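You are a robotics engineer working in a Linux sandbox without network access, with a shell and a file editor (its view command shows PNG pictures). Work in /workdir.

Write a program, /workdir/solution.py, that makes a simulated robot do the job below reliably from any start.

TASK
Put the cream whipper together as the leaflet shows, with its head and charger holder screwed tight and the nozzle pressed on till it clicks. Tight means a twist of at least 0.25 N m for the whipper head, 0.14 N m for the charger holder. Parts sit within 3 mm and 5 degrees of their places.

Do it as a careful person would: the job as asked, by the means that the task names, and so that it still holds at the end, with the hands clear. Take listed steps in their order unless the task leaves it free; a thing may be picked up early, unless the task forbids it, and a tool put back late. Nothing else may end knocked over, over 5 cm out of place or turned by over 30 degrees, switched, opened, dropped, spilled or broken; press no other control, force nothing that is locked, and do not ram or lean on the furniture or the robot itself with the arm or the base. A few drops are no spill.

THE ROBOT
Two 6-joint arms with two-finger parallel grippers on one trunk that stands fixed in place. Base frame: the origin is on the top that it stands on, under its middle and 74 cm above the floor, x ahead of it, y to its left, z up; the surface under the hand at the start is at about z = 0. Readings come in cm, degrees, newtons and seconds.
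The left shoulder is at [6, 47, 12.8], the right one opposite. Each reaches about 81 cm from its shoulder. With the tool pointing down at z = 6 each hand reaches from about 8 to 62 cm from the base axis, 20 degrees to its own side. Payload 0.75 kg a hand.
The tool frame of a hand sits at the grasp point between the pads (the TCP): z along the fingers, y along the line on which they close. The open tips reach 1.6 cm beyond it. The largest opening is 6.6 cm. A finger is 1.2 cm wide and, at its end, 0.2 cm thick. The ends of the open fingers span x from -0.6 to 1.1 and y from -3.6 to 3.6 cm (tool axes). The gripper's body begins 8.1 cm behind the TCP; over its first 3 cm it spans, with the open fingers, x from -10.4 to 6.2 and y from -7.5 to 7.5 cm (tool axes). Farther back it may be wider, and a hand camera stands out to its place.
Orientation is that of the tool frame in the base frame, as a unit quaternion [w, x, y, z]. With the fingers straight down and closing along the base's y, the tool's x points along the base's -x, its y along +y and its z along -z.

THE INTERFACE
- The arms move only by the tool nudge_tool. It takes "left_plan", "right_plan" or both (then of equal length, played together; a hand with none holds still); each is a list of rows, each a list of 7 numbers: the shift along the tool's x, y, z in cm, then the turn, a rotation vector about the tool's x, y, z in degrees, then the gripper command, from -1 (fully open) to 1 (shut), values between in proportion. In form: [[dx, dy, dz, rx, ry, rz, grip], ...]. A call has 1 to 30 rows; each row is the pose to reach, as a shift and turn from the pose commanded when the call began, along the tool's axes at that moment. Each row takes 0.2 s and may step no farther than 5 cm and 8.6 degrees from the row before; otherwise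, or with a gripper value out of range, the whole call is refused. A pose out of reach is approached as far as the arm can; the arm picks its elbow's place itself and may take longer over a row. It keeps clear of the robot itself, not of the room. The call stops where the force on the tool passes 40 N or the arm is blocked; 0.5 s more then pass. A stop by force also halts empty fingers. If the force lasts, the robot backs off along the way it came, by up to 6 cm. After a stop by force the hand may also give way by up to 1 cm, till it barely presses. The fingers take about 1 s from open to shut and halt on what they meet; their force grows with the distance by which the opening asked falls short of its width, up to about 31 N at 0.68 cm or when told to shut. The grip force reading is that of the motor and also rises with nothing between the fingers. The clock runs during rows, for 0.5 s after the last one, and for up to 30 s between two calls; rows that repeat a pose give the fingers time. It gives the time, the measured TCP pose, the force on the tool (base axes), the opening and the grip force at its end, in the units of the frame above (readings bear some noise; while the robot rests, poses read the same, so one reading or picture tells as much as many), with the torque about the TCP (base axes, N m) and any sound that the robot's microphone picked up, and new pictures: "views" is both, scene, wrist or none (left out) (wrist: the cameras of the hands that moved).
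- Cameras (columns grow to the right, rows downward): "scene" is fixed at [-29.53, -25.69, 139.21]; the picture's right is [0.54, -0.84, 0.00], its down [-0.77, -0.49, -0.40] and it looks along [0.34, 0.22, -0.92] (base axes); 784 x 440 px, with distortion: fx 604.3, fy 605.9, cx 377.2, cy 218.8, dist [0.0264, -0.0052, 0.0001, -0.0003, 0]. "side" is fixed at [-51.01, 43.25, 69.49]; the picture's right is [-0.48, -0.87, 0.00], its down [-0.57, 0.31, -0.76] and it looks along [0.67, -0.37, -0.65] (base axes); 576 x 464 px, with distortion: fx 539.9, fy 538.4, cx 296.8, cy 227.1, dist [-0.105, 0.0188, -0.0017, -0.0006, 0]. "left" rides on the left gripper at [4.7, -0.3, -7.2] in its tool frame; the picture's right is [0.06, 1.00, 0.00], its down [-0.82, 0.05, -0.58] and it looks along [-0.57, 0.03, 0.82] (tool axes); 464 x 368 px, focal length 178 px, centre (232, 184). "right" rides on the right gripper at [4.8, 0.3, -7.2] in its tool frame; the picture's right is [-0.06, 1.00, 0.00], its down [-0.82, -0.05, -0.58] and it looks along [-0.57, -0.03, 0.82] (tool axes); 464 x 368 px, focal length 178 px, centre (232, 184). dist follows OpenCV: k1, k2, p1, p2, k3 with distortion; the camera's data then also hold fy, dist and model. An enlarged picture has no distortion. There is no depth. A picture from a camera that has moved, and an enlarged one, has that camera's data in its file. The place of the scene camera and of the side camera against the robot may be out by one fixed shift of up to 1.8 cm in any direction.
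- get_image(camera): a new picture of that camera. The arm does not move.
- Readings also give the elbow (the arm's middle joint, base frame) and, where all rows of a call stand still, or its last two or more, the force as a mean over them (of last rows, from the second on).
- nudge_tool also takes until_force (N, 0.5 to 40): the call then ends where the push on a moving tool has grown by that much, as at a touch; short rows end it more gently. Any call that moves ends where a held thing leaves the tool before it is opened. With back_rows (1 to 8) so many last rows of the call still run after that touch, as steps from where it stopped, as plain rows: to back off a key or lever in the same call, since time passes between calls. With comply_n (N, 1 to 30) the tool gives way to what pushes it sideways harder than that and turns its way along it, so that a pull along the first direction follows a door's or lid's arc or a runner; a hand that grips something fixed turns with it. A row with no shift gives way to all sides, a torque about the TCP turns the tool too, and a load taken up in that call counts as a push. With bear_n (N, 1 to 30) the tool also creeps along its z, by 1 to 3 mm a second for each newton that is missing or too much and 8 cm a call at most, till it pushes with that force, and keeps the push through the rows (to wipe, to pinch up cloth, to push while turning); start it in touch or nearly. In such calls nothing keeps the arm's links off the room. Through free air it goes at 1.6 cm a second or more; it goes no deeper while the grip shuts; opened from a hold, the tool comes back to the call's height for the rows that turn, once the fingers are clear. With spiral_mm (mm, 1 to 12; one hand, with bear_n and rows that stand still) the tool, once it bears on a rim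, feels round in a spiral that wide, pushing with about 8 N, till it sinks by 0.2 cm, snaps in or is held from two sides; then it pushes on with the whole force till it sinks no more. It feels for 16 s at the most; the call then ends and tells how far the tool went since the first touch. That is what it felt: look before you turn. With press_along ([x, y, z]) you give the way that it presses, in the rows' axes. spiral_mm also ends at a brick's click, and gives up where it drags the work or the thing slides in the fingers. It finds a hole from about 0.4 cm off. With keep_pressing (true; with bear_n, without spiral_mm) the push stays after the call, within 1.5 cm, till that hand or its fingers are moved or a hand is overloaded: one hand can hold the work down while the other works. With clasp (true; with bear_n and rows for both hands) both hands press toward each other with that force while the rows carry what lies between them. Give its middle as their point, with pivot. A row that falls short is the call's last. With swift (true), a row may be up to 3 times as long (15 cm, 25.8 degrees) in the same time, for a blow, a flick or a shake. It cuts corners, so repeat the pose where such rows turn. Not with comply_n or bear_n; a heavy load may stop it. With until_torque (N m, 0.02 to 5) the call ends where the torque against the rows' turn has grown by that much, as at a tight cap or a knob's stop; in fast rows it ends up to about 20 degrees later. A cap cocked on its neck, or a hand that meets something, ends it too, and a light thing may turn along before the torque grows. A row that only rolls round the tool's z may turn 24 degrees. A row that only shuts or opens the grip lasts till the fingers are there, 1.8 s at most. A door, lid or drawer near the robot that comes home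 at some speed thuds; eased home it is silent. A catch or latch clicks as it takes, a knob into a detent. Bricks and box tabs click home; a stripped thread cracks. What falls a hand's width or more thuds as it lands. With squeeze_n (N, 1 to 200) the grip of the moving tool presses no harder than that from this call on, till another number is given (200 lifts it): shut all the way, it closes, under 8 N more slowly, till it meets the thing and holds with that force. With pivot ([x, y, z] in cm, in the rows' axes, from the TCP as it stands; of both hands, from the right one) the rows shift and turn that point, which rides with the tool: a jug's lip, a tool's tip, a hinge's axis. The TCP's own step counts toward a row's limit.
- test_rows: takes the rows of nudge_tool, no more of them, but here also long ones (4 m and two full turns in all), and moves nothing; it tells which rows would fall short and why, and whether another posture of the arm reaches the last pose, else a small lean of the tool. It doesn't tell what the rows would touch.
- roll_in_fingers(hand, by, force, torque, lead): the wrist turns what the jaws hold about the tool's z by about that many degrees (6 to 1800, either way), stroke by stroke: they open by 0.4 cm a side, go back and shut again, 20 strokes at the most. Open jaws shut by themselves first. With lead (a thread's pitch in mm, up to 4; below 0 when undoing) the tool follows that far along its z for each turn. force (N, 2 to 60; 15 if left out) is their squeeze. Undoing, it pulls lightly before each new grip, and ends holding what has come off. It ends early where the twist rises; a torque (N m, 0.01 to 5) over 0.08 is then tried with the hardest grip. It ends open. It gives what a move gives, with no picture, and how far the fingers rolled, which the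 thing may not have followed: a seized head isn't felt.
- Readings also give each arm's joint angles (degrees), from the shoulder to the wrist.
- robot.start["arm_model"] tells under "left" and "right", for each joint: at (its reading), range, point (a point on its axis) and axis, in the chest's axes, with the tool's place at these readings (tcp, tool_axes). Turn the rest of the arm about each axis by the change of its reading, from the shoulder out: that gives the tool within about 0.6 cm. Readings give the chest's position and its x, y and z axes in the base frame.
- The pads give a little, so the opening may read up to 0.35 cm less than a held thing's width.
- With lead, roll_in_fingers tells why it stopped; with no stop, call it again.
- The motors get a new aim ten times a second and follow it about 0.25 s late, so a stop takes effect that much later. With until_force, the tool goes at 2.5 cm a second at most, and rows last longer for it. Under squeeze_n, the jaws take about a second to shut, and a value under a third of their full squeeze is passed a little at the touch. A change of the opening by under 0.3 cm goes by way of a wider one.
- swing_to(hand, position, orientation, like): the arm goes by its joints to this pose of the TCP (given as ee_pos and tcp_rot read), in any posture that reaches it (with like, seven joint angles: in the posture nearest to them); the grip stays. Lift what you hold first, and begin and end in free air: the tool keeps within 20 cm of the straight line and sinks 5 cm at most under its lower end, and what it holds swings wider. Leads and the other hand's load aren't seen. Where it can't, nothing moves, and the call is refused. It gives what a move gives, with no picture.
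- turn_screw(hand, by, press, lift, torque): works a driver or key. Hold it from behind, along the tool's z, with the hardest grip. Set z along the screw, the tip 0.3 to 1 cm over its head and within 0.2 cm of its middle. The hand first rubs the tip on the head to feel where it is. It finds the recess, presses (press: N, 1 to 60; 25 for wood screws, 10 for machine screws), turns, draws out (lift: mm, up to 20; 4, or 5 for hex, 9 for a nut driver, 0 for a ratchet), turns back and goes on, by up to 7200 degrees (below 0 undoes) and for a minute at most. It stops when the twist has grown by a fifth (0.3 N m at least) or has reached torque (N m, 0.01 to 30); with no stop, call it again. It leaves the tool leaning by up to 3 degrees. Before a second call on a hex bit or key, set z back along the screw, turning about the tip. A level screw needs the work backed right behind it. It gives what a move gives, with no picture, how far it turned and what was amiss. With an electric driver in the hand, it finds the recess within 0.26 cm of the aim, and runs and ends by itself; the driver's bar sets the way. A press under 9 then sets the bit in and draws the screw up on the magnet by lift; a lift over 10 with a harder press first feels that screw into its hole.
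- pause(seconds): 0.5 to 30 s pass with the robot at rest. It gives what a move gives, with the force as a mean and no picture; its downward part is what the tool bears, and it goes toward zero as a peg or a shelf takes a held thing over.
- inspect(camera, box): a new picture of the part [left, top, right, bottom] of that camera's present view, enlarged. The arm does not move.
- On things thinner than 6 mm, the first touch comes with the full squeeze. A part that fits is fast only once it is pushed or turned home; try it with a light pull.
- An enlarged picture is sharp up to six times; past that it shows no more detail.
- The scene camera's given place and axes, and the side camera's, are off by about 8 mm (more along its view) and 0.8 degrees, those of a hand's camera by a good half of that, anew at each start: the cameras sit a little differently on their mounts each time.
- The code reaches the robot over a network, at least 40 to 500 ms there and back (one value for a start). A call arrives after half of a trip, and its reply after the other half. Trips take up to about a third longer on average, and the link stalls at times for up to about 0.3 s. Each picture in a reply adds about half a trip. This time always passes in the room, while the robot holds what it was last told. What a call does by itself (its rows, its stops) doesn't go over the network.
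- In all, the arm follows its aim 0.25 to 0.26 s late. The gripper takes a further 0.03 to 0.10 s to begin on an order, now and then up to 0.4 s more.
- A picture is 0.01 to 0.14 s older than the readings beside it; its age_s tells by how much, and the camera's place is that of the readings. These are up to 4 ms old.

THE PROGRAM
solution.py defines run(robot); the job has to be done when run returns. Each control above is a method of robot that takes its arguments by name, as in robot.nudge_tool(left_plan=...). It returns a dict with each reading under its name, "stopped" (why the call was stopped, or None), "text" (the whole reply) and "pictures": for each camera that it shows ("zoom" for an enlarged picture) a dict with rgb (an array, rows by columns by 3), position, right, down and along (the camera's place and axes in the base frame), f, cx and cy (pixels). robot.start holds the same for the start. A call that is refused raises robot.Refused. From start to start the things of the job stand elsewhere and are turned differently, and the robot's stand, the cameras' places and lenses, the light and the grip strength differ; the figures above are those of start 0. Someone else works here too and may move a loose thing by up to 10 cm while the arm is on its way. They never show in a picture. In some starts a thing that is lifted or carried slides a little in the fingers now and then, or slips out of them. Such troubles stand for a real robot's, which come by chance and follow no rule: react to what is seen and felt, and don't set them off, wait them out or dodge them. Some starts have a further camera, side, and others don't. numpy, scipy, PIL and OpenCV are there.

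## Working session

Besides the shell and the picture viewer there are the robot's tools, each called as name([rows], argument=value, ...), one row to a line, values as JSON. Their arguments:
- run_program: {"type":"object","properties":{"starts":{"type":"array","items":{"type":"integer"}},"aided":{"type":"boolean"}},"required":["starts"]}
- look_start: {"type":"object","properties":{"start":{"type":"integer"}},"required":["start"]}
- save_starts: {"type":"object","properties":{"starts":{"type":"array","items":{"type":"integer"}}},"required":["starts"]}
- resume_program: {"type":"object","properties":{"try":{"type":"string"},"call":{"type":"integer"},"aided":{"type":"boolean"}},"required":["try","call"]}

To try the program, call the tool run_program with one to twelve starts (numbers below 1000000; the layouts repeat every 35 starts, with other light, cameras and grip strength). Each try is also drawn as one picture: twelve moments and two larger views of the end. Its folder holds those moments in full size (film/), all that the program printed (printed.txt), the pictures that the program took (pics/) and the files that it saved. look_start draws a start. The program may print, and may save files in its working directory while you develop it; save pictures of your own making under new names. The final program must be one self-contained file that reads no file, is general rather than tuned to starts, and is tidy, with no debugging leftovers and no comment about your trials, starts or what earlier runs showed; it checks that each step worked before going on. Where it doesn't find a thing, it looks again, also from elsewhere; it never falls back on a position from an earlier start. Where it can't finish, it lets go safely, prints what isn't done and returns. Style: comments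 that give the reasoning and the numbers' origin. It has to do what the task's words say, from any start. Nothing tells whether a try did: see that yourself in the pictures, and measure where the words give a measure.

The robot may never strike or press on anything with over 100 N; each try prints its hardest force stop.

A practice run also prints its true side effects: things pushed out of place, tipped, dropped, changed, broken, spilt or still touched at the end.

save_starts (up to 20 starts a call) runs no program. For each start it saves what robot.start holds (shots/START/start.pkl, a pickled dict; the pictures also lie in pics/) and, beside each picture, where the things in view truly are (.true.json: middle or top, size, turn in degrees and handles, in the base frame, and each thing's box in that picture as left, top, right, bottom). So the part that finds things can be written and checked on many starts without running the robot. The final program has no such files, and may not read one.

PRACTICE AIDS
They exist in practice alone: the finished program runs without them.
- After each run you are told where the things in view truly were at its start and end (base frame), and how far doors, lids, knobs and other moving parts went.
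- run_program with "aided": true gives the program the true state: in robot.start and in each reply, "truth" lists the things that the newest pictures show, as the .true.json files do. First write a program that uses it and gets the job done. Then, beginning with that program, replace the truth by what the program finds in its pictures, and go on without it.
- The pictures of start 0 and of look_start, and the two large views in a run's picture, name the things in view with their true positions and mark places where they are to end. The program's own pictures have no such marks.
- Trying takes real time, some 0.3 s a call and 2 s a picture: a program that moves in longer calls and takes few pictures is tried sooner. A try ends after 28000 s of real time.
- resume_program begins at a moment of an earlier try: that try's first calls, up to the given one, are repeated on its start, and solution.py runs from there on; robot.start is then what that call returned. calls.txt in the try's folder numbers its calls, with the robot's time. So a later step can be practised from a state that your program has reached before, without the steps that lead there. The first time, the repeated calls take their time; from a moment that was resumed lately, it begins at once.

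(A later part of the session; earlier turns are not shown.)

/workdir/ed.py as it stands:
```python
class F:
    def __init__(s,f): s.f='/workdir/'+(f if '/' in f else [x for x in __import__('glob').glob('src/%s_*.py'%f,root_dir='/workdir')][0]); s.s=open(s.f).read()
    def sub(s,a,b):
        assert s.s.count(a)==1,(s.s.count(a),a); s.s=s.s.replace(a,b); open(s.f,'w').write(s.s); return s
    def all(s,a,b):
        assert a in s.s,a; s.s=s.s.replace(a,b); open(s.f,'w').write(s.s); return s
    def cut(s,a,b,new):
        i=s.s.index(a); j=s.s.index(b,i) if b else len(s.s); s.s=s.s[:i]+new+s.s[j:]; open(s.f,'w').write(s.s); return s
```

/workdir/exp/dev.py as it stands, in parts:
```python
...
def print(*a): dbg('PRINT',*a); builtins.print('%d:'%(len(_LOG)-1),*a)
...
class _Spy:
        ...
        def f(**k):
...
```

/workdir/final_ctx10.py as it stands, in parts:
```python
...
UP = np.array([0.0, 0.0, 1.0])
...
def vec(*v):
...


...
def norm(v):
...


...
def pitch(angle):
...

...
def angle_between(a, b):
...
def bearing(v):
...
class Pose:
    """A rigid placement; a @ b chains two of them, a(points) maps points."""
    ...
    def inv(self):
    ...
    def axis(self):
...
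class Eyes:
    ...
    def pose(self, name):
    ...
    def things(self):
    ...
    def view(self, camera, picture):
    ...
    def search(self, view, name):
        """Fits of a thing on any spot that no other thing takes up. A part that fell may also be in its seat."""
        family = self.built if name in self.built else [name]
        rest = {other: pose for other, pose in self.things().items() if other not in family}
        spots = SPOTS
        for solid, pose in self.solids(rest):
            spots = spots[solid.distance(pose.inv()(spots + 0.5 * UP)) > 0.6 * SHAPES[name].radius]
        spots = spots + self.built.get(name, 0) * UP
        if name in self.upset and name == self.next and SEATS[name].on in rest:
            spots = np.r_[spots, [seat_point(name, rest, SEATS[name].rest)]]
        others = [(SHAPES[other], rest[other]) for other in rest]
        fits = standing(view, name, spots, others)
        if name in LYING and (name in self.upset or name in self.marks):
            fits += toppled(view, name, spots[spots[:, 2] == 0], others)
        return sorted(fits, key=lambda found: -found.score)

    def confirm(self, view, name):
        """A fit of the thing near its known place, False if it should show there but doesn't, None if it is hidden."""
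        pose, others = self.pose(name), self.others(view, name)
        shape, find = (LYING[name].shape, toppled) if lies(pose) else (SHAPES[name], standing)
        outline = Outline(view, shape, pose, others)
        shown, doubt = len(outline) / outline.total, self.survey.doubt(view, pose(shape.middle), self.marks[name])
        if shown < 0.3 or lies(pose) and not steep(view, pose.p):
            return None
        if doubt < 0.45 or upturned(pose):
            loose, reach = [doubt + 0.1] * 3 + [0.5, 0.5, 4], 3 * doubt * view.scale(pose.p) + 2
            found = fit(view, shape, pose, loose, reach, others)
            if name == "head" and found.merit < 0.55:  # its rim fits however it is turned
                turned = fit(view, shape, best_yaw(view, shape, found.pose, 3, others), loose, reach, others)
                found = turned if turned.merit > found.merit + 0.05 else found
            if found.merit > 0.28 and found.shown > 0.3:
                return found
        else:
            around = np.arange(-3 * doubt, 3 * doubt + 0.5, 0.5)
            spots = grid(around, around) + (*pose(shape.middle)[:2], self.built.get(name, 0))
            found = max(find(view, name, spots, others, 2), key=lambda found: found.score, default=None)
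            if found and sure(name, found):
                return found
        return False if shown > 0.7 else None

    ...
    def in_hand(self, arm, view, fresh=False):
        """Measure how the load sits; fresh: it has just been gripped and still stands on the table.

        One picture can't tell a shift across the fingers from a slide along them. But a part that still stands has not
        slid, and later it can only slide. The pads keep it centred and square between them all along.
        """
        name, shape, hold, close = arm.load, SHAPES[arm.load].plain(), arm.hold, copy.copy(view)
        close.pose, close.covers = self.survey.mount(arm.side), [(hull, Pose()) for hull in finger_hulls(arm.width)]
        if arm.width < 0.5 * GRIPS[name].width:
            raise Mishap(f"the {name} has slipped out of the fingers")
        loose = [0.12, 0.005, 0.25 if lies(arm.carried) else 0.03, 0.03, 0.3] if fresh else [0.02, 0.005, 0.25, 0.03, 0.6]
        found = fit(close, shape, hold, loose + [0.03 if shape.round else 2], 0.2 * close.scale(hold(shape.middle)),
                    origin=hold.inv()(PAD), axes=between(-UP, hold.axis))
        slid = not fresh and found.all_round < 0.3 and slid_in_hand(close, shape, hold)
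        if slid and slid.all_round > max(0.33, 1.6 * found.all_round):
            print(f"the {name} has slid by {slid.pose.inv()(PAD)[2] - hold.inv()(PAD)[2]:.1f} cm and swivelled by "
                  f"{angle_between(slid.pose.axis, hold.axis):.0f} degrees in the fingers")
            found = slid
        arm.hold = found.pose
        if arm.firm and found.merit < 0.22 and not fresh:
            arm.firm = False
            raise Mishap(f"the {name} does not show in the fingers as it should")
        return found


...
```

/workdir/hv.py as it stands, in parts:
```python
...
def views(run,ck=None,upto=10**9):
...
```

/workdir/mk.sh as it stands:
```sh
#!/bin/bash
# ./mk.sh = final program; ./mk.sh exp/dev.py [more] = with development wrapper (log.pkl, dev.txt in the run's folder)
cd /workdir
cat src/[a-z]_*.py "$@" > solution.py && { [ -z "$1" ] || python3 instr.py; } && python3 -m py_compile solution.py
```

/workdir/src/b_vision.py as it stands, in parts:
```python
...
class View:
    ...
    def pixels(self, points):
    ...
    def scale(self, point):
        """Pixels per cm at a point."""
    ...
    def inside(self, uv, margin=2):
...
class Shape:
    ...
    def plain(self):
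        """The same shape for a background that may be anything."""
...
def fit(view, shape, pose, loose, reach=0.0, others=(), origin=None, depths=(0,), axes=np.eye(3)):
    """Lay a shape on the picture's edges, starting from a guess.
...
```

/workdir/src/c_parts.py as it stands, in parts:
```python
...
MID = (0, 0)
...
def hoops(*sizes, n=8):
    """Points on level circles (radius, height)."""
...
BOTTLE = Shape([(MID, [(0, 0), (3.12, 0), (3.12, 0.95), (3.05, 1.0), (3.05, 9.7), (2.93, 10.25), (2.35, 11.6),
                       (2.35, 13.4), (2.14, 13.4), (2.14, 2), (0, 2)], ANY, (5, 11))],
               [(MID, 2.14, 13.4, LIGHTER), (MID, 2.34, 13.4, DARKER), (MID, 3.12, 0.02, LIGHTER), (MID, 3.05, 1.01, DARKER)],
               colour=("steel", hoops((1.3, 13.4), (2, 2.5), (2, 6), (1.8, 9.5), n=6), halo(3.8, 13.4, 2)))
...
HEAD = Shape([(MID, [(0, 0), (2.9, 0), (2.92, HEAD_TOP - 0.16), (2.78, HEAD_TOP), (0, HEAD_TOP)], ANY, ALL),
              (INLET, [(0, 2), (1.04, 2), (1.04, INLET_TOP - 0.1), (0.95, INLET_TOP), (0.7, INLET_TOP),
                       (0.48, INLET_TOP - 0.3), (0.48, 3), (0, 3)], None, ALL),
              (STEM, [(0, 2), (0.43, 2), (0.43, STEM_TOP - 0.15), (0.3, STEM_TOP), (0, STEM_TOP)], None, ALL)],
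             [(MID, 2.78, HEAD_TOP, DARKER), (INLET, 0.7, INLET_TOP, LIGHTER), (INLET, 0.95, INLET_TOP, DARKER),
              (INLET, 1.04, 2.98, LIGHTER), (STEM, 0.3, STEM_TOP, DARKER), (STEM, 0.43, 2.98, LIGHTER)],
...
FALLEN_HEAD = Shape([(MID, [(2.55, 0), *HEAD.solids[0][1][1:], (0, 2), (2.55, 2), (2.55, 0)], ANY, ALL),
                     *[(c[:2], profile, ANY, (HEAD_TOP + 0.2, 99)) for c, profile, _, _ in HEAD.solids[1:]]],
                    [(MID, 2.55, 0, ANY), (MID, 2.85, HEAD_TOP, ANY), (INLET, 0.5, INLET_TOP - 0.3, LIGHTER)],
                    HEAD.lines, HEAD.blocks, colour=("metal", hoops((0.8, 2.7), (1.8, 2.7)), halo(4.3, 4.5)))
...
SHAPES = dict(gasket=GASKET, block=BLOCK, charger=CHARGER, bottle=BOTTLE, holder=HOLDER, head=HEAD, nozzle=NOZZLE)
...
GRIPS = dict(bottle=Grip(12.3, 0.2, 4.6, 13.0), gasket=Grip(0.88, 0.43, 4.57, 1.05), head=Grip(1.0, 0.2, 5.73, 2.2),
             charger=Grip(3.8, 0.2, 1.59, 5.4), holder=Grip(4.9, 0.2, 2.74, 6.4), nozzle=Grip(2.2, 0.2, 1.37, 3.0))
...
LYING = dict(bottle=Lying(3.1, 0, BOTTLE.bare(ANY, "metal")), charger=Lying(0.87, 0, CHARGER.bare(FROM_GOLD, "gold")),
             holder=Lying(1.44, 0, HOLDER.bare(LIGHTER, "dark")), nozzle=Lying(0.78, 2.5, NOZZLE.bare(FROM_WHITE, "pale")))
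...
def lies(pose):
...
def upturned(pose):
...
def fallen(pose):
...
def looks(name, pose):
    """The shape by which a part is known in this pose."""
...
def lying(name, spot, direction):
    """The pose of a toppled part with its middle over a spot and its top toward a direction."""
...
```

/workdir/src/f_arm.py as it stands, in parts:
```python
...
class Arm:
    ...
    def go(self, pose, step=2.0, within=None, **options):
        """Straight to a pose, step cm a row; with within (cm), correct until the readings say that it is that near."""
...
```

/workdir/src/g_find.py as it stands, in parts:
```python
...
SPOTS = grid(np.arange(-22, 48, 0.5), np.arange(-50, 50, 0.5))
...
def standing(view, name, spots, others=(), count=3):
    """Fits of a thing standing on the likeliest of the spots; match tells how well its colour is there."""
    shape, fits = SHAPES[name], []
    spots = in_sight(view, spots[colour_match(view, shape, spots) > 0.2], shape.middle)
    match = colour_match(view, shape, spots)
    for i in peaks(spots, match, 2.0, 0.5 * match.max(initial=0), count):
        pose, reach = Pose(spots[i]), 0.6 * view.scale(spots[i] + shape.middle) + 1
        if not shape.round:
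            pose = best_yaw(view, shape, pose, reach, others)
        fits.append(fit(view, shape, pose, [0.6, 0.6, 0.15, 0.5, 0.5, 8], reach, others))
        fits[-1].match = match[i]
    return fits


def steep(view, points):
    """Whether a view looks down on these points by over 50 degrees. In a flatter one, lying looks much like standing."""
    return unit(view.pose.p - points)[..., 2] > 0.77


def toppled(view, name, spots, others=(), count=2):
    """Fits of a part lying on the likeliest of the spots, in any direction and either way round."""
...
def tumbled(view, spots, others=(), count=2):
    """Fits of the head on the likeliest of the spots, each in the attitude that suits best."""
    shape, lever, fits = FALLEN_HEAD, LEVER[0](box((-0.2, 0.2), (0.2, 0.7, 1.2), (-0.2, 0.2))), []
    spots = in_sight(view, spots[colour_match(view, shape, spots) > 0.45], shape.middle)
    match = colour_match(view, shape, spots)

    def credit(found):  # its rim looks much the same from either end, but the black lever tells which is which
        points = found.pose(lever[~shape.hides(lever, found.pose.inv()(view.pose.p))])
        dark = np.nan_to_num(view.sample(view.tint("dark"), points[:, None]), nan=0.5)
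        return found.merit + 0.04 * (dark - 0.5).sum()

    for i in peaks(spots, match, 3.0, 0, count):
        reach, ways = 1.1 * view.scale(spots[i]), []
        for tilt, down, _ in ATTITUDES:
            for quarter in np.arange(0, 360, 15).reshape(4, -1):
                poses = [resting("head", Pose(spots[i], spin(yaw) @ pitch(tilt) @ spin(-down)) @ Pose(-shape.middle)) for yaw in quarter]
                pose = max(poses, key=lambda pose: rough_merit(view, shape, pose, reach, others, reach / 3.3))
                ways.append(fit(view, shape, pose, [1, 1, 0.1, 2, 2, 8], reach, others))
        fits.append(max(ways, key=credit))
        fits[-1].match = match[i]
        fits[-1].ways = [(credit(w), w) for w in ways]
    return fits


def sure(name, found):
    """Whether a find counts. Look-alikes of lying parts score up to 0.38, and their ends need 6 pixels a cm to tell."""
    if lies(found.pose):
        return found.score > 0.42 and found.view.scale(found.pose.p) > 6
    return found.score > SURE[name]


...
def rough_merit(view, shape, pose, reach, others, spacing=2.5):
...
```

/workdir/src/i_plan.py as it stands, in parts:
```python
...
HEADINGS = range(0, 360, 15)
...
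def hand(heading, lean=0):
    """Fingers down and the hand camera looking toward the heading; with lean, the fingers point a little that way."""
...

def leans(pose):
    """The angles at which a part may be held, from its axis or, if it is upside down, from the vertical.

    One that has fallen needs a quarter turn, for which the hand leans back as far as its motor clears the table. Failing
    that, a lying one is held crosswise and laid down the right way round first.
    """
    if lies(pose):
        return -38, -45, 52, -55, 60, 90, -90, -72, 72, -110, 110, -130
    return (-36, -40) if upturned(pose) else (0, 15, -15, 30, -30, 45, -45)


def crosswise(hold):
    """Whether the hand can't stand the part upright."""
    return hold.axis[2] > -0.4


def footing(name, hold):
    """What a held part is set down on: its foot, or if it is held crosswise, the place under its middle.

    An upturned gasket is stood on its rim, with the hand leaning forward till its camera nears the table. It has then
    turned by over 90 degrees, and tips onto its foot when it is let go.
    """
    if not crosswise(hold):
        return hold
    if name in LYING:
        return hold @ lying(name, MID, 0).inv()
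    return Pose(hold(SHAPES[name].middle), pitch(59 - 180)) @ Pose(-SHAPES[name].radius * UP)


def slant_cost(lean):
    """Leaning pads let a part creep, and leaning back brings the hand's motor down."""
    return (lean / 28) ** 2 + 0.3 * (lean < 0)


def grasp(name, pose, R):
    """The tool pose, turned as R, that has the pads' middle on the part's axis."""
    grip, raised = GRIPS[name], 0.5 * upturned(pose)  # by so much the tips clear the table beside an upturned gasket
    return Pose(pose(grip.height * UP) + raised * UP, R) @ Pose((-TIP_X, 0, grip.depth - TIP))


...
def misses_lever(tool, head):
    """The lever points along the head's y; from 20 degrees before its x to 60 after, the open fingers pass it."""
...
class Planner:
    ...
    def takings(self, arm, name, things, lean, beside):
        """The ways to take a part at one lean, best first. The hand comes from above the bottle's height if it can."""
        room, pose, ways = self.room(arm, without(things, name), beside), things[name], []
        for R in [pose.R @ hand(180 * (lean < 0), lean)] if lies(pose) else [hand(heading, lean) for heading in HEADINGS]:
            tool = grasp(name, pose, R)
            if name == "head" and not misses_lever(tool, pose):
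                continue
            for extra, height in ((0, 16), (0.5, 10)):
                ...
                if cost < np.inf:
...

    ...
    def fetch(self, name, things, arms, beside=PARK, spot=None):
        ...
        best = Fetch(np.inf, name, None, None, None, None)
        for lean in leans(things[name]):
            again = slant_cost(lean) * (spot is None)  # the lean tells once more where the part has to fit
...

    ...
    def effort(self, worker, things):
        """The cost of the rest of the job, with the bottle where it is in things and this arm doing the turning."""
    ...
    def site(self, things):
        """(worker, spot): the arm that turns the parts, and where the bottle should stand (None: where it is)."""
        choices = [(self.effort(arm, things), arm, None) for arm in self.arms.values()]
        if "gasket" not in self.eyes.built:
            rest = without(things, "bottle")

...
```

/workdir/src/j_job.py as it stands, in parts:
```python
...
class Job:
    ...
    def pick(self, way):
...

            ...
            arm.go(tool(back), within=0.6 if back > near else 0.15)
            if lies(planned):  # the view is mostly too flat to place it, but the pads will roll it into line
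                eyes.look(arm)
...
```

```bash
cd /workdir; python3 - <<'E'
from ed import F
g=F('g')
g.sub("        fits[-1].ways = [(credit(w), w) for w in ways]\n","")
g.sub('''    """Fits of the head on the likeliest of the spots, each in the attitude that suits best."""''','''    """Fits of the head on the likeliest of the spots, as far as another attitude suits it better than the upright one."""''')
g.sub('''        fits[-1].match = match[i]
    return fits


def sure(name, found):
    """Whether a find counts. Look-alikes of lying parts score up to 0.38, and their ends need 6 pixels a cm to tell."""
    if lies(found.pose):
        return found.score > 0.42 and found.view.scale(found.pose.p) > 6
''','''        fits[-1].match = match[i]
    return [found for found in fits if fallen(found.pose)]


def sure(name, found):
    """Whether a find counts. Fallen parts have more look-alikes, and their ends need 6 pixels a cm to tell."""
    if fallen(found.pose):
        return found.score > (0.36 if name == "head" else 0.42) and found.view.scale(found.pose.p) > 6
''')
h=F('h')
h.sub('''        if name in LYING and (name in self.upset or name in self.marks):
            fits += toppled(view, name, spots[spots[:, 2] == 0], others)
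''','''        if name in LYING and (name in self.upset or name in self.marks):
            fits += toppled(view, name, spots[spots[:, 2] == 0], others)
        # Upside down, the head passes for upright with a merit of up to 0.36.
        if name == "head" and name not in self.built and (name in self.upset or name in self.marks):
            fits += [] if any(found.merit > 0.45 for found in fits) else tumbled(view, spots[spots[:, 2] == 0], others)
''')
h.sub('''        shape, find = (LYING[name].shape, toppled) if lies(pose) else (SHAPES[name], standing)
''','''        shape, find = looks(name, pose), toppled if lies(pose) and name in LYING else standing
''')
h.sub('''        if shown < 0.3 or lies(pose) and not steep(view, pose.p):
            return None
        if doubt < 0.45 or upturned(pose):
''','''        if shown < 0.3 or find is toppled and not steep(view, pose.p):
            return None
        if doubt < 0.45 or fallen(pose) and name not in LYING:
''')
h.sub('''            if name == "head" and found.merit < 0.55:''','''            if shape is HEAD and found.merit < 0.55:''')
h.sub('''        if lies(found.pose):
            print(f"the {name} lies on its side")
''','''        if fallen(found.pose):
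            print(f"the {name} has fallen over")
''')
h.sub('''        name, shape, hold, close = arm.load, SHAPES[arm.load].plain(), arm.hold, copy.copy(view)
''','''        name, hold, close = arm.load, arm.hold, copy.copy(view)
        shape = FALLEN_HEAD if name == "head" and crosswise(hold) else SHAPES[name].plain()
''')
h.sub("0.25 if lies(arm.carried) else 0.03","0.25 if lies(arm.carried) else 0.03")
i=F('i')
i.cut('def leans(pose):','def crosswise(hold):','''def leans(name, pose):
    """The angles at which a part may be held: from its axis if it is a tall one that lies, else from the vertical.

    A tall part that has toppled needs a quarter turn, for which the hand leans back as far as its motor clears the table.
    Failing that, it is held crosswise and laid down the right way round first. For a flat one, see footing.
    """
    if lies(pose) and name in LYING:
        return -38, -45, 52, -55, 60, 90, -90, -72, 72, -110, 110, -130
    if fallen(pose):
        return [lean for lean in (0, -18, -36, -40) if angle_between(pose.axis, UP) + lean < 105 or lean < -30]
    return 0, 15, -15, 30, -30, 45, -45


def turnings(name, pose, lean):
    """The tool's orientations at one lean that have the fingers close across the part's axis."""
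    if lies(pose) and name in LYING:
        return [pose.R @ hand(180 * (lean < 0), lean)]
    return [hand(heading, lean) for heading in (HEADINGS if abs(pose.axis[2]) > 0.97 else [bearing(pose.axis)])]


''')
i.cut('''    An upturned gasket is stood''','def slant_cost','''    A flat part is then stood on its rim, with the hand leaning forward till its camera nears the table, and tips onto its
    foot when it is let go. A head that lay upside down only gets onto its side that way, and needs a second go.
    """
    if not crosswise(hold):
        return hold
    if name in LYING:
        return hold @ lying(name, MID, 0).inv()
    level = Pose(hold(SHAPES[name].middle), pitch(59 - 180))
    return level @ Pose((level.inv() @ hold)(hoops((SHAPES[name].radius, 0)))[:, 2].min() * UP)


''')
i.sub('''    grip, raised = GRIPS[name], 0.5 * upturned(pose)  # by so much the tips clear the table beside an upturned gasket
''','''    grip, raised = GRIPS[name], 0.5 * (name == "gasket" and upturned(pose))  # so that the tips clear the table
''')
i.sub('''        for R in [pose.R @ hand(180 * (lean < 0), lean)] if lies(pose) else [hand(heading, lean) for heading in HEADINGS]:
''','''        for R in turnings(name, pose, lean):
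''')
i.sub('''            if name == "head" and not misses_lever(tool, pose):''','''            if name == "head" and not (fallen(pose) or misses_lever(tool, pose)):''')
i.all("leans(things[name])","leans(name, things[name])")
i.sub('''        choices = [(self.effort(arm, things), arm, None) for arm in self.arms.values()]
''','''        choices = [(np.inf if lies(things["bottle"]) else self.effort(arm, things), arm, None) for arm in self.arms.values()]
''')
j=F('j')
j.sub('''            if lies(planned):  # the view''','''            if lies(planned) and name in LYING:  # the view''')
E
./mk.sh && cat > t70.py <<'E'
from hv import *
for s in (74,79,84,85,89)[int(sys.argv[1])::2]:
    for i,cam,E,v,T in views('036_start%d'%s):
        if 'bottle' in T:
            c=vec(*T['bottle']['centre'])
            if not v.inside(v.pixels(c),10) or (c-v.pose.p)@v.pose.axis<2: continue
            t0=time.time(); fs=toppled(v,'bottle',SPOTS); t1=time.time()-t0
            st=standing(v,'bottle',SPOTS,(),3)
            print(s,i,cam,'%.0f'%v.scale(c),*['[sc %.2f me %.2f b %.0f %s]'%(f.score,f.merit,bearing(f.pose.axis),(f.pose(BOTTLE.middle)-c)[:2].round(1)) for f in fs],'| st',*['%.2f/%.0f'%(f.score,norm(f.pose.p[:2]-c[:2])) for f in st],'%.1fs'%t1)
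E
(timeout 560 python3 t70.py 0 > v/a.txt &  timeout 560 python3 t70.py 1 > v/b.txt; wait); cat v/a.txt v/b.txt | cut -c1-170
```

```text
74 81 scene 5 [sc 0.25 me 0.25 b 36 [-0.2  0.2]] [sc 0.09 me 0.13 b 106 [-16.4  17.7]] | st 0.13/59 0.05/55 0.04/56 1.1s
74 83 sceneZ 14 [sc 0.13 me 0.13 b 43 [0.1 0.2]] [sc 0.02 me 0.03 b 163 [-2.8 -0.5]] | st 0.03/4 0.00/24 0.00/22 0.7s
74 84 side 5 [sc 0.06 me 0.08 b 159 [-1.  -1.8]] [sc 0.10 me 0.16 b 44 [ 1.3 -2.1]] | st 0.09/24 0.06/21 0.06/50 0.5s
74 86 sideZ 14 [sc 0.08 me 0.11 b -135 [ 0.7 -0.6]] [sc 0.03 me 0.04 b -17 [-1.7 -1.7]] | st 0.02/22 0.07/21 0.04/21 0.5s
74 87 scene 5 [sc 0.29 me 0.30 b -148 [-1.2  1.7]] [sc 0.28 me 0.36 b -149 [-1.2 -0.5]] | st 0.13/59 0.05/55 0.04/56 1.4s
74 89 left 4 [sc 0.07 me 0.11 b 8 [-19.7  20.2]] [sc 0.10 me 0.15 b -136 [-15.2  21.9]] | st 0.06/25 0.06/25 0.02/32 0.4s
74 91 left 5 [sc 0.06 me 0.11 b 61 [-17.1  38.2]] [sc 0.16 me 0.24 b -126 [-2.4  1.8]] | st 0.10/27 0.06/27 0.04/26 0.3s
74 93 left 10 [sc 0.10 me 0.12 b 151 [-14.9  19.1]] [sc 0.05 me 0.07 b 148 [-18.7  20.9]] | st 0.01/32 0.01/22 0.01/7 0.4s
74 95 left 10 [sc 0.12 me 0.16 b -140 [-0.5  0.5]] [sc 0.05 me 0.07 b -166 [-2.6 -1.4]] | st 0.02/1 0.01/39 0.01/3 0.5s
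74 99 right 4 [sc 0.02 me 0.03 b 180 [-18.9 -39.6]] [sc 0.01 me 0.02 b 112 [  8.6 -36. ]] | st 0.04/23 0.02/43 0.07/26 0.4s
74 101 right 4 [sc 0.08 me 0.10 b 136 [-17.3 -40.9]] [sc 0.15 me 0.23 b 90 [-15.8 -45.1]] | st 0.08/28 0.02/43 0.03/41 0.5s
74 103 right 9 | st 0.00/4 0.01/26 0.00/6 0.1s
84 81 scene 6 [sc 0.28 me 0.32 b 81 [-0.2  0.3]] [sc 0.08 me 0.11 b 117 [1.1 3.4]] | st 0.02/24 0.04/47 0.03/26 0.8s
84 82 sceneZ 24 [sc 0.58 me 0.58 b -92 [-0.2  0.1]] [sc 0.03 me 0.04 b 120 [0.2 2. ]] | st 0.02/13 0.02/7 0.02/12 0.5s
84 83 sceneZ 14 [sc 0.18 me 0.19 b 76 [-0.1  0.3]] [sc 0.07 me 0.09 b -165 [-17.1   4.4]] | st 0.02/14 0.03/7 0.05/18 0.5s
84 84 side 5 [sc 0.13 me 0.14 b 112 [-0.2  2.7]] [sc 0.12 me 0.15 b -110 [-1.7 -4.5]] | st 0.05/2 0.05/44 0.02/48 0.6s
84 86 sideZ 14 [sc 0.09 me 0.10 b 103 [-0.3  1.8]] [sc 0.12 me 0.14 b 77 [-1.7 -4.2]] | st 0.07/19 0.03/18 0.04/3 0.6s
84 87 scene 6 [sc 0.28 me 0.32 b 81 [-0.2  0.3]] [sc 0.08 me 0.11 b 116 [1.1 3.4]] | st 0.02/24 0.04/47 0.03/26 0.9s
84 89 left 4 [sc 0.01 me 0.03 b 75 [10.1 28. ]] [sc 0.05 me 0.15 b 178 [-11.4  45.4]] | st 0.04/8 0.04/11 0.05/13 0.8s
84 91 left 5 [sc 0.00 me 0.00 b -138 [-9.4 46.9]] [sc 0.05 me 0.10 b -140 [-12.9  45.2]] | st 0.09/23 0.02/44 0.02/48 0.8s
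84 94 left 8 [sc 0.12 me 0.67 b 91 [14.9 -0.5]] | st 0.02/8 0.00/16 0.01/37 0.5s
84 98 right 5 [sc 0.11 me 0.13 b -75 [-0.6 -2.4]] [sc 0.11 me 0.19 b 76 [-1.  -5.1]] | st 0.09/6 0.05/8 0.07/18 0.4s
84 100 right 5 [sc 0.01 me 0.01 b 136 [ -9.3 -33.4]] [sc 0.19 me 0.24 b 90 [-1.4 -1.2]] | st 0.05/19 0.04/20 0.03/32 0.5s
84 102 right 9 [sc 0.06 me 0.26 b 38 [-11.8   1.8]] | st 0.00/20 0.00/17 0.00/17 0.3s
89 89 scene 6 [sc 0.66 me 0.71 b -31 [ 0.3 -0.4]] [sc 0.07 me 0.09 b 13 [-9.5 22.7]] | st 0.04/23 0.03/18 0.04/24 1.3s
89 90 sceneZ 14 [sc 0.22 me 0.22 b 149 [-0.9  2. ]] [sc 0.04 me 0.05 b 16 [-8.7 22.8]] | st 0.03/23 0.03/24 0.04/20 0.6s
89 91 sceneZ 14 [sc 0.26 me 0.27 b -31 [0.9 0.9]] [sc 0.04 me 0.05 b -31 [-9.4 23.5]] | st 0.03/23 0.02/24 0.03/26 0.5s
89 92 side 4 [sc 0.13 me 0.16 b -131 [-9.3 21.7]] [sc 0.10 me 0.16 b -112 [ 8.3 15. ]] | st 0.06/35 0.03/63 0.08/20 0.4s
89 93 sideZ 13 [sc 0.08 me 0.10 b -133 [-9.2 21.7]] [sc 0.04 me 0.05 b 163 [-5.9 22.5]] | st 0.04/20 0.03/21 0.03/31 0.5s
89 94 sideZ 14 [sc 0.02 me 0.04 b -126 [11.  16.5]] [sc 0.02 me 0.03 b 57 [ 8.2 12.4]] | st 0.06/20 0.03/19 0.02/23 0.4s
89 95 scene 6 [sc 0.67 me 0.71 b -31 [ 0.3 -0.4]] [sc 0.07 me 0.10 b 13 [-9.5 22.6]] | st 0.04/23 0.04/24 0.04/18 0.8s
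89 97 left 4 [sc 0.05 me 0.08 b 0 [-9.2 51.9]] [sc 0.13 me 0.17 b -132 [-9.6 22.3]] | st 0.03/51 0.07/23 0.02/29 0.3s
89 99 left 5 [sc 0.26 me 0.29 b -136 [-6.1 52.9]] [sc 0.15 me 0.20 b 89 [-4.3 55.6]] | st 0.03/49 0.04/53 0.07/25 0.4s
89 101 left 4 | st 0.00/20 0.03/12 0.02/25 0.0s
89 105 right 5 [sc 0.49 me 0.63 b -31 [ 0.3 -0.5]] [sc 0.05 me 0.06 b 106 [-3.8  0.9]] | st 0.05/16 0.05/14 0.01/7 0.5s
89 107 right 6 [sc 0.19 me 0.20 b 135 [-0.5 -0.6]] [sc 0.07 me 0.10 b -58 [ -6.7 -28.3]] | st 0.03/18 0.06/17 0.02/26 0.4s
89 109 right 9 [sc 0.05 me 0.07 b 2 [-9.6 21.1]] [sc 0.04 me 0.05 b -16 [-6.5 22.2]] | st 0.05/19 0.01/23 0.03/16 0.9s
89 112 right 9 [sc 0.06 me 0.14 b 136 [ 8.6 -4.9]] | st 0.06/7 0.00/15 0.00/14 0.4s
79 63 scene 6 [sc 0.20 me 0.20 b -65 [0.8 0.4]] [sc 0.27 me 0.34 b -76 [ 0.1 -1.3]] | st 0.04/33 0.04/35 0.04/36 1.1s
79 65 sceneZ 14 [sc 0.12 me 0.12 b 118 [0.3 0.3]] [sc 0.21 me 0.27 b -45 [ -3.6 -24.1]] | st 0.04/25 0.01/24 0.04/4 0.6s
79 66 side 7 [sc 0.08 me 0.20 b 103 [20.3 -4.9]] [sc 0.01 me 0.01 b 36 [19.5 -1.1]] | st 0.04/6 0.05/18 0.03/54 0.4s
79 68 sideZ 13 [sc 0.00 me 0.01 b 45 [20.1  4.5]] [sc 0.15 me 0.41 b -90 [19.9 -7.3]] | st 0.01/19 0.04/17 0.05/16 0.7s
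79 69 scene 6 [sc 0.20 me 0.20 b -65 [0.8 0.4]] [sc 0.27 me 0.35 b -76 [ 0.1 -1.3]] | st 0.04/33 0.04/34 0.04/36 1.2s
79 71 left 3 [sc 0.12 me 0.18 b 68 [-13.1  39. ]] [sc 0.05 me 0.08 b -152 [-10.1  42.4]] | st 0.06/25 0.03/7 0.05/12 0.4s
79 73 left 5 [sc 0.01 me 0.01 b 45 [-2.  56.2]] [sc 0.05 me 0.13 b -140 [-6.1 55.5]] | st 0.03/54 0.04/25 0.04/26 0.4s
79 78 left 10 [sc 0.11 me 0.13 b 118 [0.1 0.7]] [sc 0.15 me 0.18 b -90 [ 0.6 -2.6]] | st 0.03/5 0.03/4 0.01/1 0.4s
79 82 right 5 [sc 0.12 me 0.14 b 78 [-2.2  2.7]] [sc 0.17 me 0.22 b 94 [-0.5 -0.6]] | st 0.02/6 0.03/8 0.05/17 0.5s
79 84 right 6 [sc 0.04 me 0.05 b 133 [ -4.2 -23.2]] [sc 0.20 me 0.24 b -69 [-1.3 -0.6]] | st 0.03/21 0.04/18 0.05/17 0.5s
79 87 right 9 [sc 0.07 me 0.09 b -45 [-0.7 -1.6]] [sc 0.06 me 0.08 b 27 [-24.   -2.7]] | st 0.02/4 0.02/4 0.01/3 0.4s
85 87 scene 5 [sc 0.37 me 0.39 b 46 [-0.6  0.8]] [sc 0.08 me 0.10 b 1 [2.8 0.9]] | st 0.05/30 0.08/49 0.06/42 0.7s
85 89 sceneZ 14 [sc 0.16 me 0.17 b 59 [-0.4  0.7]] [sc 0.01 me 0.02 b 92 [-2.1 -2.9]] | st 0.02/4 0.03/4 0.02/6 0.6s
85 90 side 6 [sc 0.13 me 0.14 b -107 [-1.7 -2.2]] [sc 0.07 me 0.10 b 1 [-4.4 -4.6]] | st 0.05/24 0.04/21 0.02/7 0.5s
85 92 sideZ 14 [sc 0.11 me 0.12 b -119 [-1.4 -2.8]] [sc 0.06 me 0.08 b 0 [-4.4 -4.7]] | st 0.01/7 0.04/20 0.02/9 0.5s
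85 93 scene 5 [sc 0.25 me 0.26 b -121 [0.2 0.2]] [sc 0.09 me 0.13 b -107 [-2.7 -2. ]] | st 0.04/30 0.08/49 0.06/42 0.7s
85 95 left 4 [sc 0.11 me 0.18 b 168 [17.8 27.3]] [sc 0.06 me 0.11 b -147 [20.4 28.3]] | st 0.06/17 0.05/18 0.02/5 0.4s
85 97 left 5 [sc 0.06 me 0.06 b 44 [-8.8 39.1]] [sc 0.09 me 0.11 b -18 [1.1 2.5]] | st 0.03/38 0.03/35 0.06/19 0.4s
85 104 left 9 [sc 0.08 me 0.10 b -106 [-1.8 -1. ]] [sc 0.10 me 0.13 b 19 [1.1 1.3]] | st 0.00/14 0.00/17 0.02/5 0.4s
85 108 right 4 [sc 0.01 me 0.01 b 62 [-29.2 -28.3]] [sc 0.15 me 0.35 b -90 [-30.7 -32.5]] | st 0.01/9 0.05/17 0.02/12 0.4s
85 110 right 5 [sc 0.00 me 0.00 b 137 [ -7.4 -40.2]] [sc 0.08 me 0.15 b -11 [-11.4 -39.1]] | st 0.08/19 0.10/19 0.03/38 0.5s
85 115 right 9 [sc 0.16 me 0.36 b 63 [-5.2 -7.4]] | st 0.03/7 0.02/40 0.00/32 0.3s
```

```bash
cd /workdir; grep -l "import lv\|from lv" t*.py; python3 - <<'E'
from ed import F
g=F('g')
g.sub("shape.height / 2 + 0.9, 1.5 * shape.radius + 0.3","shape.height / 2 + 0.9, shape.radius + 0.85")
g.sub('''        ways = [fit(view, shape, lying(name, spots[i], directions[matches[:, i].argmax()] + turned), [0.6, 0.6, 0.05, 0.3, 0.3, 8],
                    0.6 * view.scale(spots[i]) + 1, others) for turned in (0, 180)]
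''','''        reach, ways = max(0.6, 0.45 * shape.radius) * view.scale(spots[i]) + 1, []
        for direction in directions[matches[:, i].argmax()] + vec(0, 180):
            pose = max((lying(name, spots[i], direction + off) for off in range(-20, 21, 4)),
                       key=lambda pose: rough_merit(view, shape, pose, reach, others, reach / 3))
            ways.append(fit(view, shape, pose, [0.6, 0.6, 0.05, 0.3, 0.3, 8], reach, others))
''')
E
(timeout 560 python3 t70.py 0 > v/a.txt &  timeout 560 python3 t70.py 1 > v/b.txt; wait); cat v/a.txt v/b.txt | cut -d'|' -f1 | cut -c1-130
```

```text
t54.py
t55.py
t56.py
t62.py
t63.py
t64.py
74 81 scene 5 [sc 0.52 me 0.59 b -149 [-0.3  0. ]] [sc 0.09 me 0.14 b -30 [-17.  -41.5]] 
74 83 sceneZ 14 [sc 0.46 me 0.52 b -149 [-0.3  0. ]] [sc 0.10 me 0.16 b 35 [-1.9  0.4]] 
74 84 side 5 [sc 0.20 me 0.32 b 24 [-0.8 -0.1]] [sc 0.08 me 0.51 b 89 [-14.2 -45.6]] 
74 86 sideZ 14 [sc 0.17 me 0.25 b -150 [0.3 0.2]] [sc 0.06 me 0.10 b 3 [-3.2  0.3]] 
74 87 scene 5 [sc 0.53 me 0.60 b -149 [-0.3  0. ]] [sc 0.08 me 0.11 b 27 [-17.   39.5]] 
74 89 left 4 [sc 0.09 me 0.13 b -111 [-16.2  22.5]] [sc 0.12 me 0.18 b 22 [-20.   18.6]] 
74 91 left 5 [sc 0.19 me 0.44 b -135 [-17.5  39.3]] [sc 0.23 me 0.34 b -145 [-2.2  0.9]] 
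74 93 left 10 [sc 0.10 me 0.13 b 142 [-15.1  18.7]] [sc 0.15 me 0.21 b -82 [-7.9 31.2]] 
74 95 left 10 [sc 0.29 me 0.43 b -149 [-1.3 -0.5]] [sc 0.27 me 0.46 b 31 [2.8 2. ]] 
74 99 right 4 [sc 0.21 me 0.41 b 1 [-18.1 -40.7]] [sc 0.13 me 0.27 b -90 [  8.8 -37.8]] 
74 101 right 4 [sc 0.25 me 0.34 b -45 [-17.2 -41.6]] [sc 0.10 me 0.18 b 112 [-16.3 -44. ]] 
74 103 right 9 
84 81 scene 6 [sc 0.50 me 0.64 b -92 [-0.2  0.1]] [sc 0.15 me 0.21 b 44 [-10.   47.2]] 
84 82 sceneZ 24 [sc 0.57 me 0.58 b -92 [-0.2  0.1]] [sc 0.09 me 0.14 b 100 [1.  2.3]] 
84 83 sceneZ 14 [sc 0.15 me 0.19 b -170 [-17.7   4.8]] [sc 0.46 me 0.60 b -92 [-0.2  0.1]] 
84 84 side 5 [sc 0.13 me 0.19 b 98 [-0.7  1.7]] [sc 0.09 me 0.13 b -114 [ 0.7 -1.5]] 
84 86 sideZ 14 [sc 0.08 me 0.11 b 101 [-0.8  1.8]] [sc 0.52 me 0.74 b -93 [-1.4 -1.1]] 
84 87 scene 6 [sc 0.51 me 0.64 b -92 [-0.2  0.1]] [sc 0.11 me 0.16 b 36 [-9.9 47.7]] 
84 89 left 4 [sc 0.11 me 0.23 b -90 [10.6 28.7]] [sc 0.14 me 0.40 b -0 [-11.3  46.3]] 
84 91 left 5 [sc 0.23 me 0.33 b -135 [-11.1  46.9]] [sc 0.09 me 0.17 b -110 [-9.9 49.6]] 
84 94 left 8 [sc 0.12 me 0.67 b 91 [14.9 -0.5]] 
84 98 right 5 [sc 0.52 me 0.65 b -92 [-0.3 -0.1]] [sc 0.15 me 0.23 b -93 [-0.5 -4.4]] 
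84 100 right 5 [sc 0.25 me 0.36 b -45 [-10.3 -33.7]] [sc 0.13 me 0.25 b 126 [ -8.8 -35.7]] 
84 102 right 9 [sc 0.07 me 0.49 b 17 [-12.8   3.8]] 
89 89 scene 6 [sc 0.08 me 0.10 b 4 [-10.   22.7]] [sc 0.24 me 0.32 b -37 [ 1.7 -0.2]] 
89 90 sceneZ 14 [sc 0.05 me 0.06 b -167 [-10.2  22.5]] [sc 0.10 me 0.13 b 142 [-1.2  1.1]] 
89 91 sceneZ 14 [sc 0.06 me 0.08 b -49 [-9.6 24.7]] [sc 0.09 me 0.12 b 142 [-1.2  1.1]] 
89 92 side 4 [sc 0.19 me 0.25 b 32 [-9.8 22.1]] [sc 0.10 me 0.17 b -114 [11.4 13.6]] 
89 93 sideZ 13 [sc 0.13 me 0.16 b 19 [-10.4  22.3]] [sc 0.07 me 0.11 b -106 [-11.8  17.6]] 
89 94 sideZ 14 [sc 0.17 me 0.35 b 67 [13.1 17.5]] [sc 0.09 me 0.14 b -112 [ 7.6 12.9]] 
89 95 scene 6 [sc 0.08 me 0.10 b 4 [-9.9 22.8]] [sc 0.22 me 0.29 b -42 [0.4 0.1]] 
89 97 left 4 [sc 0.20 me 0.32 b 179 [-9.7 52.3]] [sc 0.15 me 0.19 b 35 [-10.5  22.3]] 
89 99 left 5 [sc 0.25 me 0.33 b 44 [-4.7 54.3]] [sc 0.24 me 0.34 b -136 [-8.3 50.8]] 
89 101 left 4 
89 105 right 5 [sc 0.14 me 0.19 b 124 [-2.7  0. ]] [sc 0.20 me 0.29 b -25 [ 0.8 -1.8]] 
89 107 right 6 [sc 0.25 me 0.36 b -46 [ -6.9 -27.8]] [sc 0.49 me 0.65 b -31 [ 0.2 -0.4]] 
89 109 right 9 [sc 0.04 me 0.06 b -11 [-10.2  23.3]] [sc 0.06 me 0.10 b 177 [-5.4 22.6]] 
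89 112 right 9 [sc 0.10 me 0.18 b 139 [ 5.7 -4.3]] 
79 63 scene 6 [sc 0.48 me 0.56 b -75 [-0.2 -0.1]] [sc 0.05 me 0.07 b 158 [-14.9  42.5]] 
79 65 sceneZ 14 [sc 0.64 me 0.67 b -76 [-0.3 -0.1]] [sc 0.21 me 0.30 b -45 [ -3.1 -24.6]] 
79 66 side 7 [sc 0.16 me 0.43 b -90 [19.9 -5.9]] [sc 0.14 me 0.32 b 90 [19.9 -1.1]] 
79 68 sideZ 13 [sc 0.15 me 0.42 b -90 [19.9 -7.8]] [sc 0.14 me 0.31 b 91 [19.8  5.4]] 
79 69 scene 6 [sc 0.48 me 0.56 b -75 [-0.2 -0.1]] [sc 0.05 me 0.08 b 157 [-14.9  42.5]] 
79 71 left 3 [sc 0.09 me 0.13 b 85 [-12.3  38.8]] [sc 0.07 me 0.12 b -71 [ 4.1 33.2]] 
79 73 left 5 [sc 0.24 me 0.37 b 45 [-4.1 57.5]] [sc 0.20 me 0.46 b 45 [-2.1 59.6]] 
79 78 left 10 [sc 0.23 me 0.29 b -76 [ 0.1 -1.2]] [sc 0.23 me 0.32 b 105 [-1.1  3.5]] 
79 82 right 5 [sc 0.15 me 0.20 b 90 [-1.7  3.3]] [sc 0.43 me 0.58 b -76 [-0.3 -0.2]] 
79 84 right 6 [sc 0.25 me 0.36 b -45 [ -4.6 -23.7]] [sc 0.08 me 0.17 b 110 [ -3.7 -26.1]] 
79 87 right 9 [sc 0.13 me 0.19 b 93 [ 0.3 -1.2]] [sc 0.12 me 0.19 b -169 [-24.4  -2.6]] 
85 87 scene 5 [sc 0.54 me 0.70 b 46 [ 0.6 -0.2]] [sc 0.20 me 0.26 b -132 [-1.4 -0. ]] 
85 89 sceneZ 14 [sc 0.11 me 0.14 b 55 [-0.8 -0.6]] [sc 0.11 me 0.15 b 36 [1.4 1.5]] 
85 90 side 6 [sc 0.31 me 0.39 b 46 [ 0.8 -1.3]] [sc 0.17 me 0.28 b 126 [-19.4  -4.6]] 
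85 92 sideZ 14 [sc 0.27 me 0.33 b 46 [ 0.7 -1.5]] [sc 0.04 me 0.07 b 69 [-3.2 -6.2]] 
85 93 scene 5 [sc 0.54 me 0.70 b 46 [ 0.6 -0.2]] [sc 0.20 me 0.26 b -132 [-1.4 -0. ]] 
85 95 left 4 [sc 0.19 me 0.32 b 178 [19.8 28. ]] [sc 0.09 me 0.17 b 7 [20.7 27.7]] 
85 97 left 5 [sc 0.23 me 0.32 b -135 [-8.5 40.1]] [sc 0.15 me 0.25 b 89 [-6.8 44.9]] 
85 104 left 9 [sc 0.08 me 0.12 b -107 [-2.5 -1.8]] [sc 0.12 me 0.18 b 38 [1.  1.3]] 
85 108 right 4 [sc 0.15 me 0.30 b -90 [-30.7 -30.2]] [sc 0.06 me 0.22 b -90 [-16.  -12.3]] 
85 110 right 5 [sc 0.08 me 0.12 b 154 [ -7.4 -40.6]] [sc 0.16 me 0.32 b -36 [-10.9 -39. ]] 
85 115 right 9 [sc 0.18 me 0.42 b 44 [-6.  -6.6]] 
```

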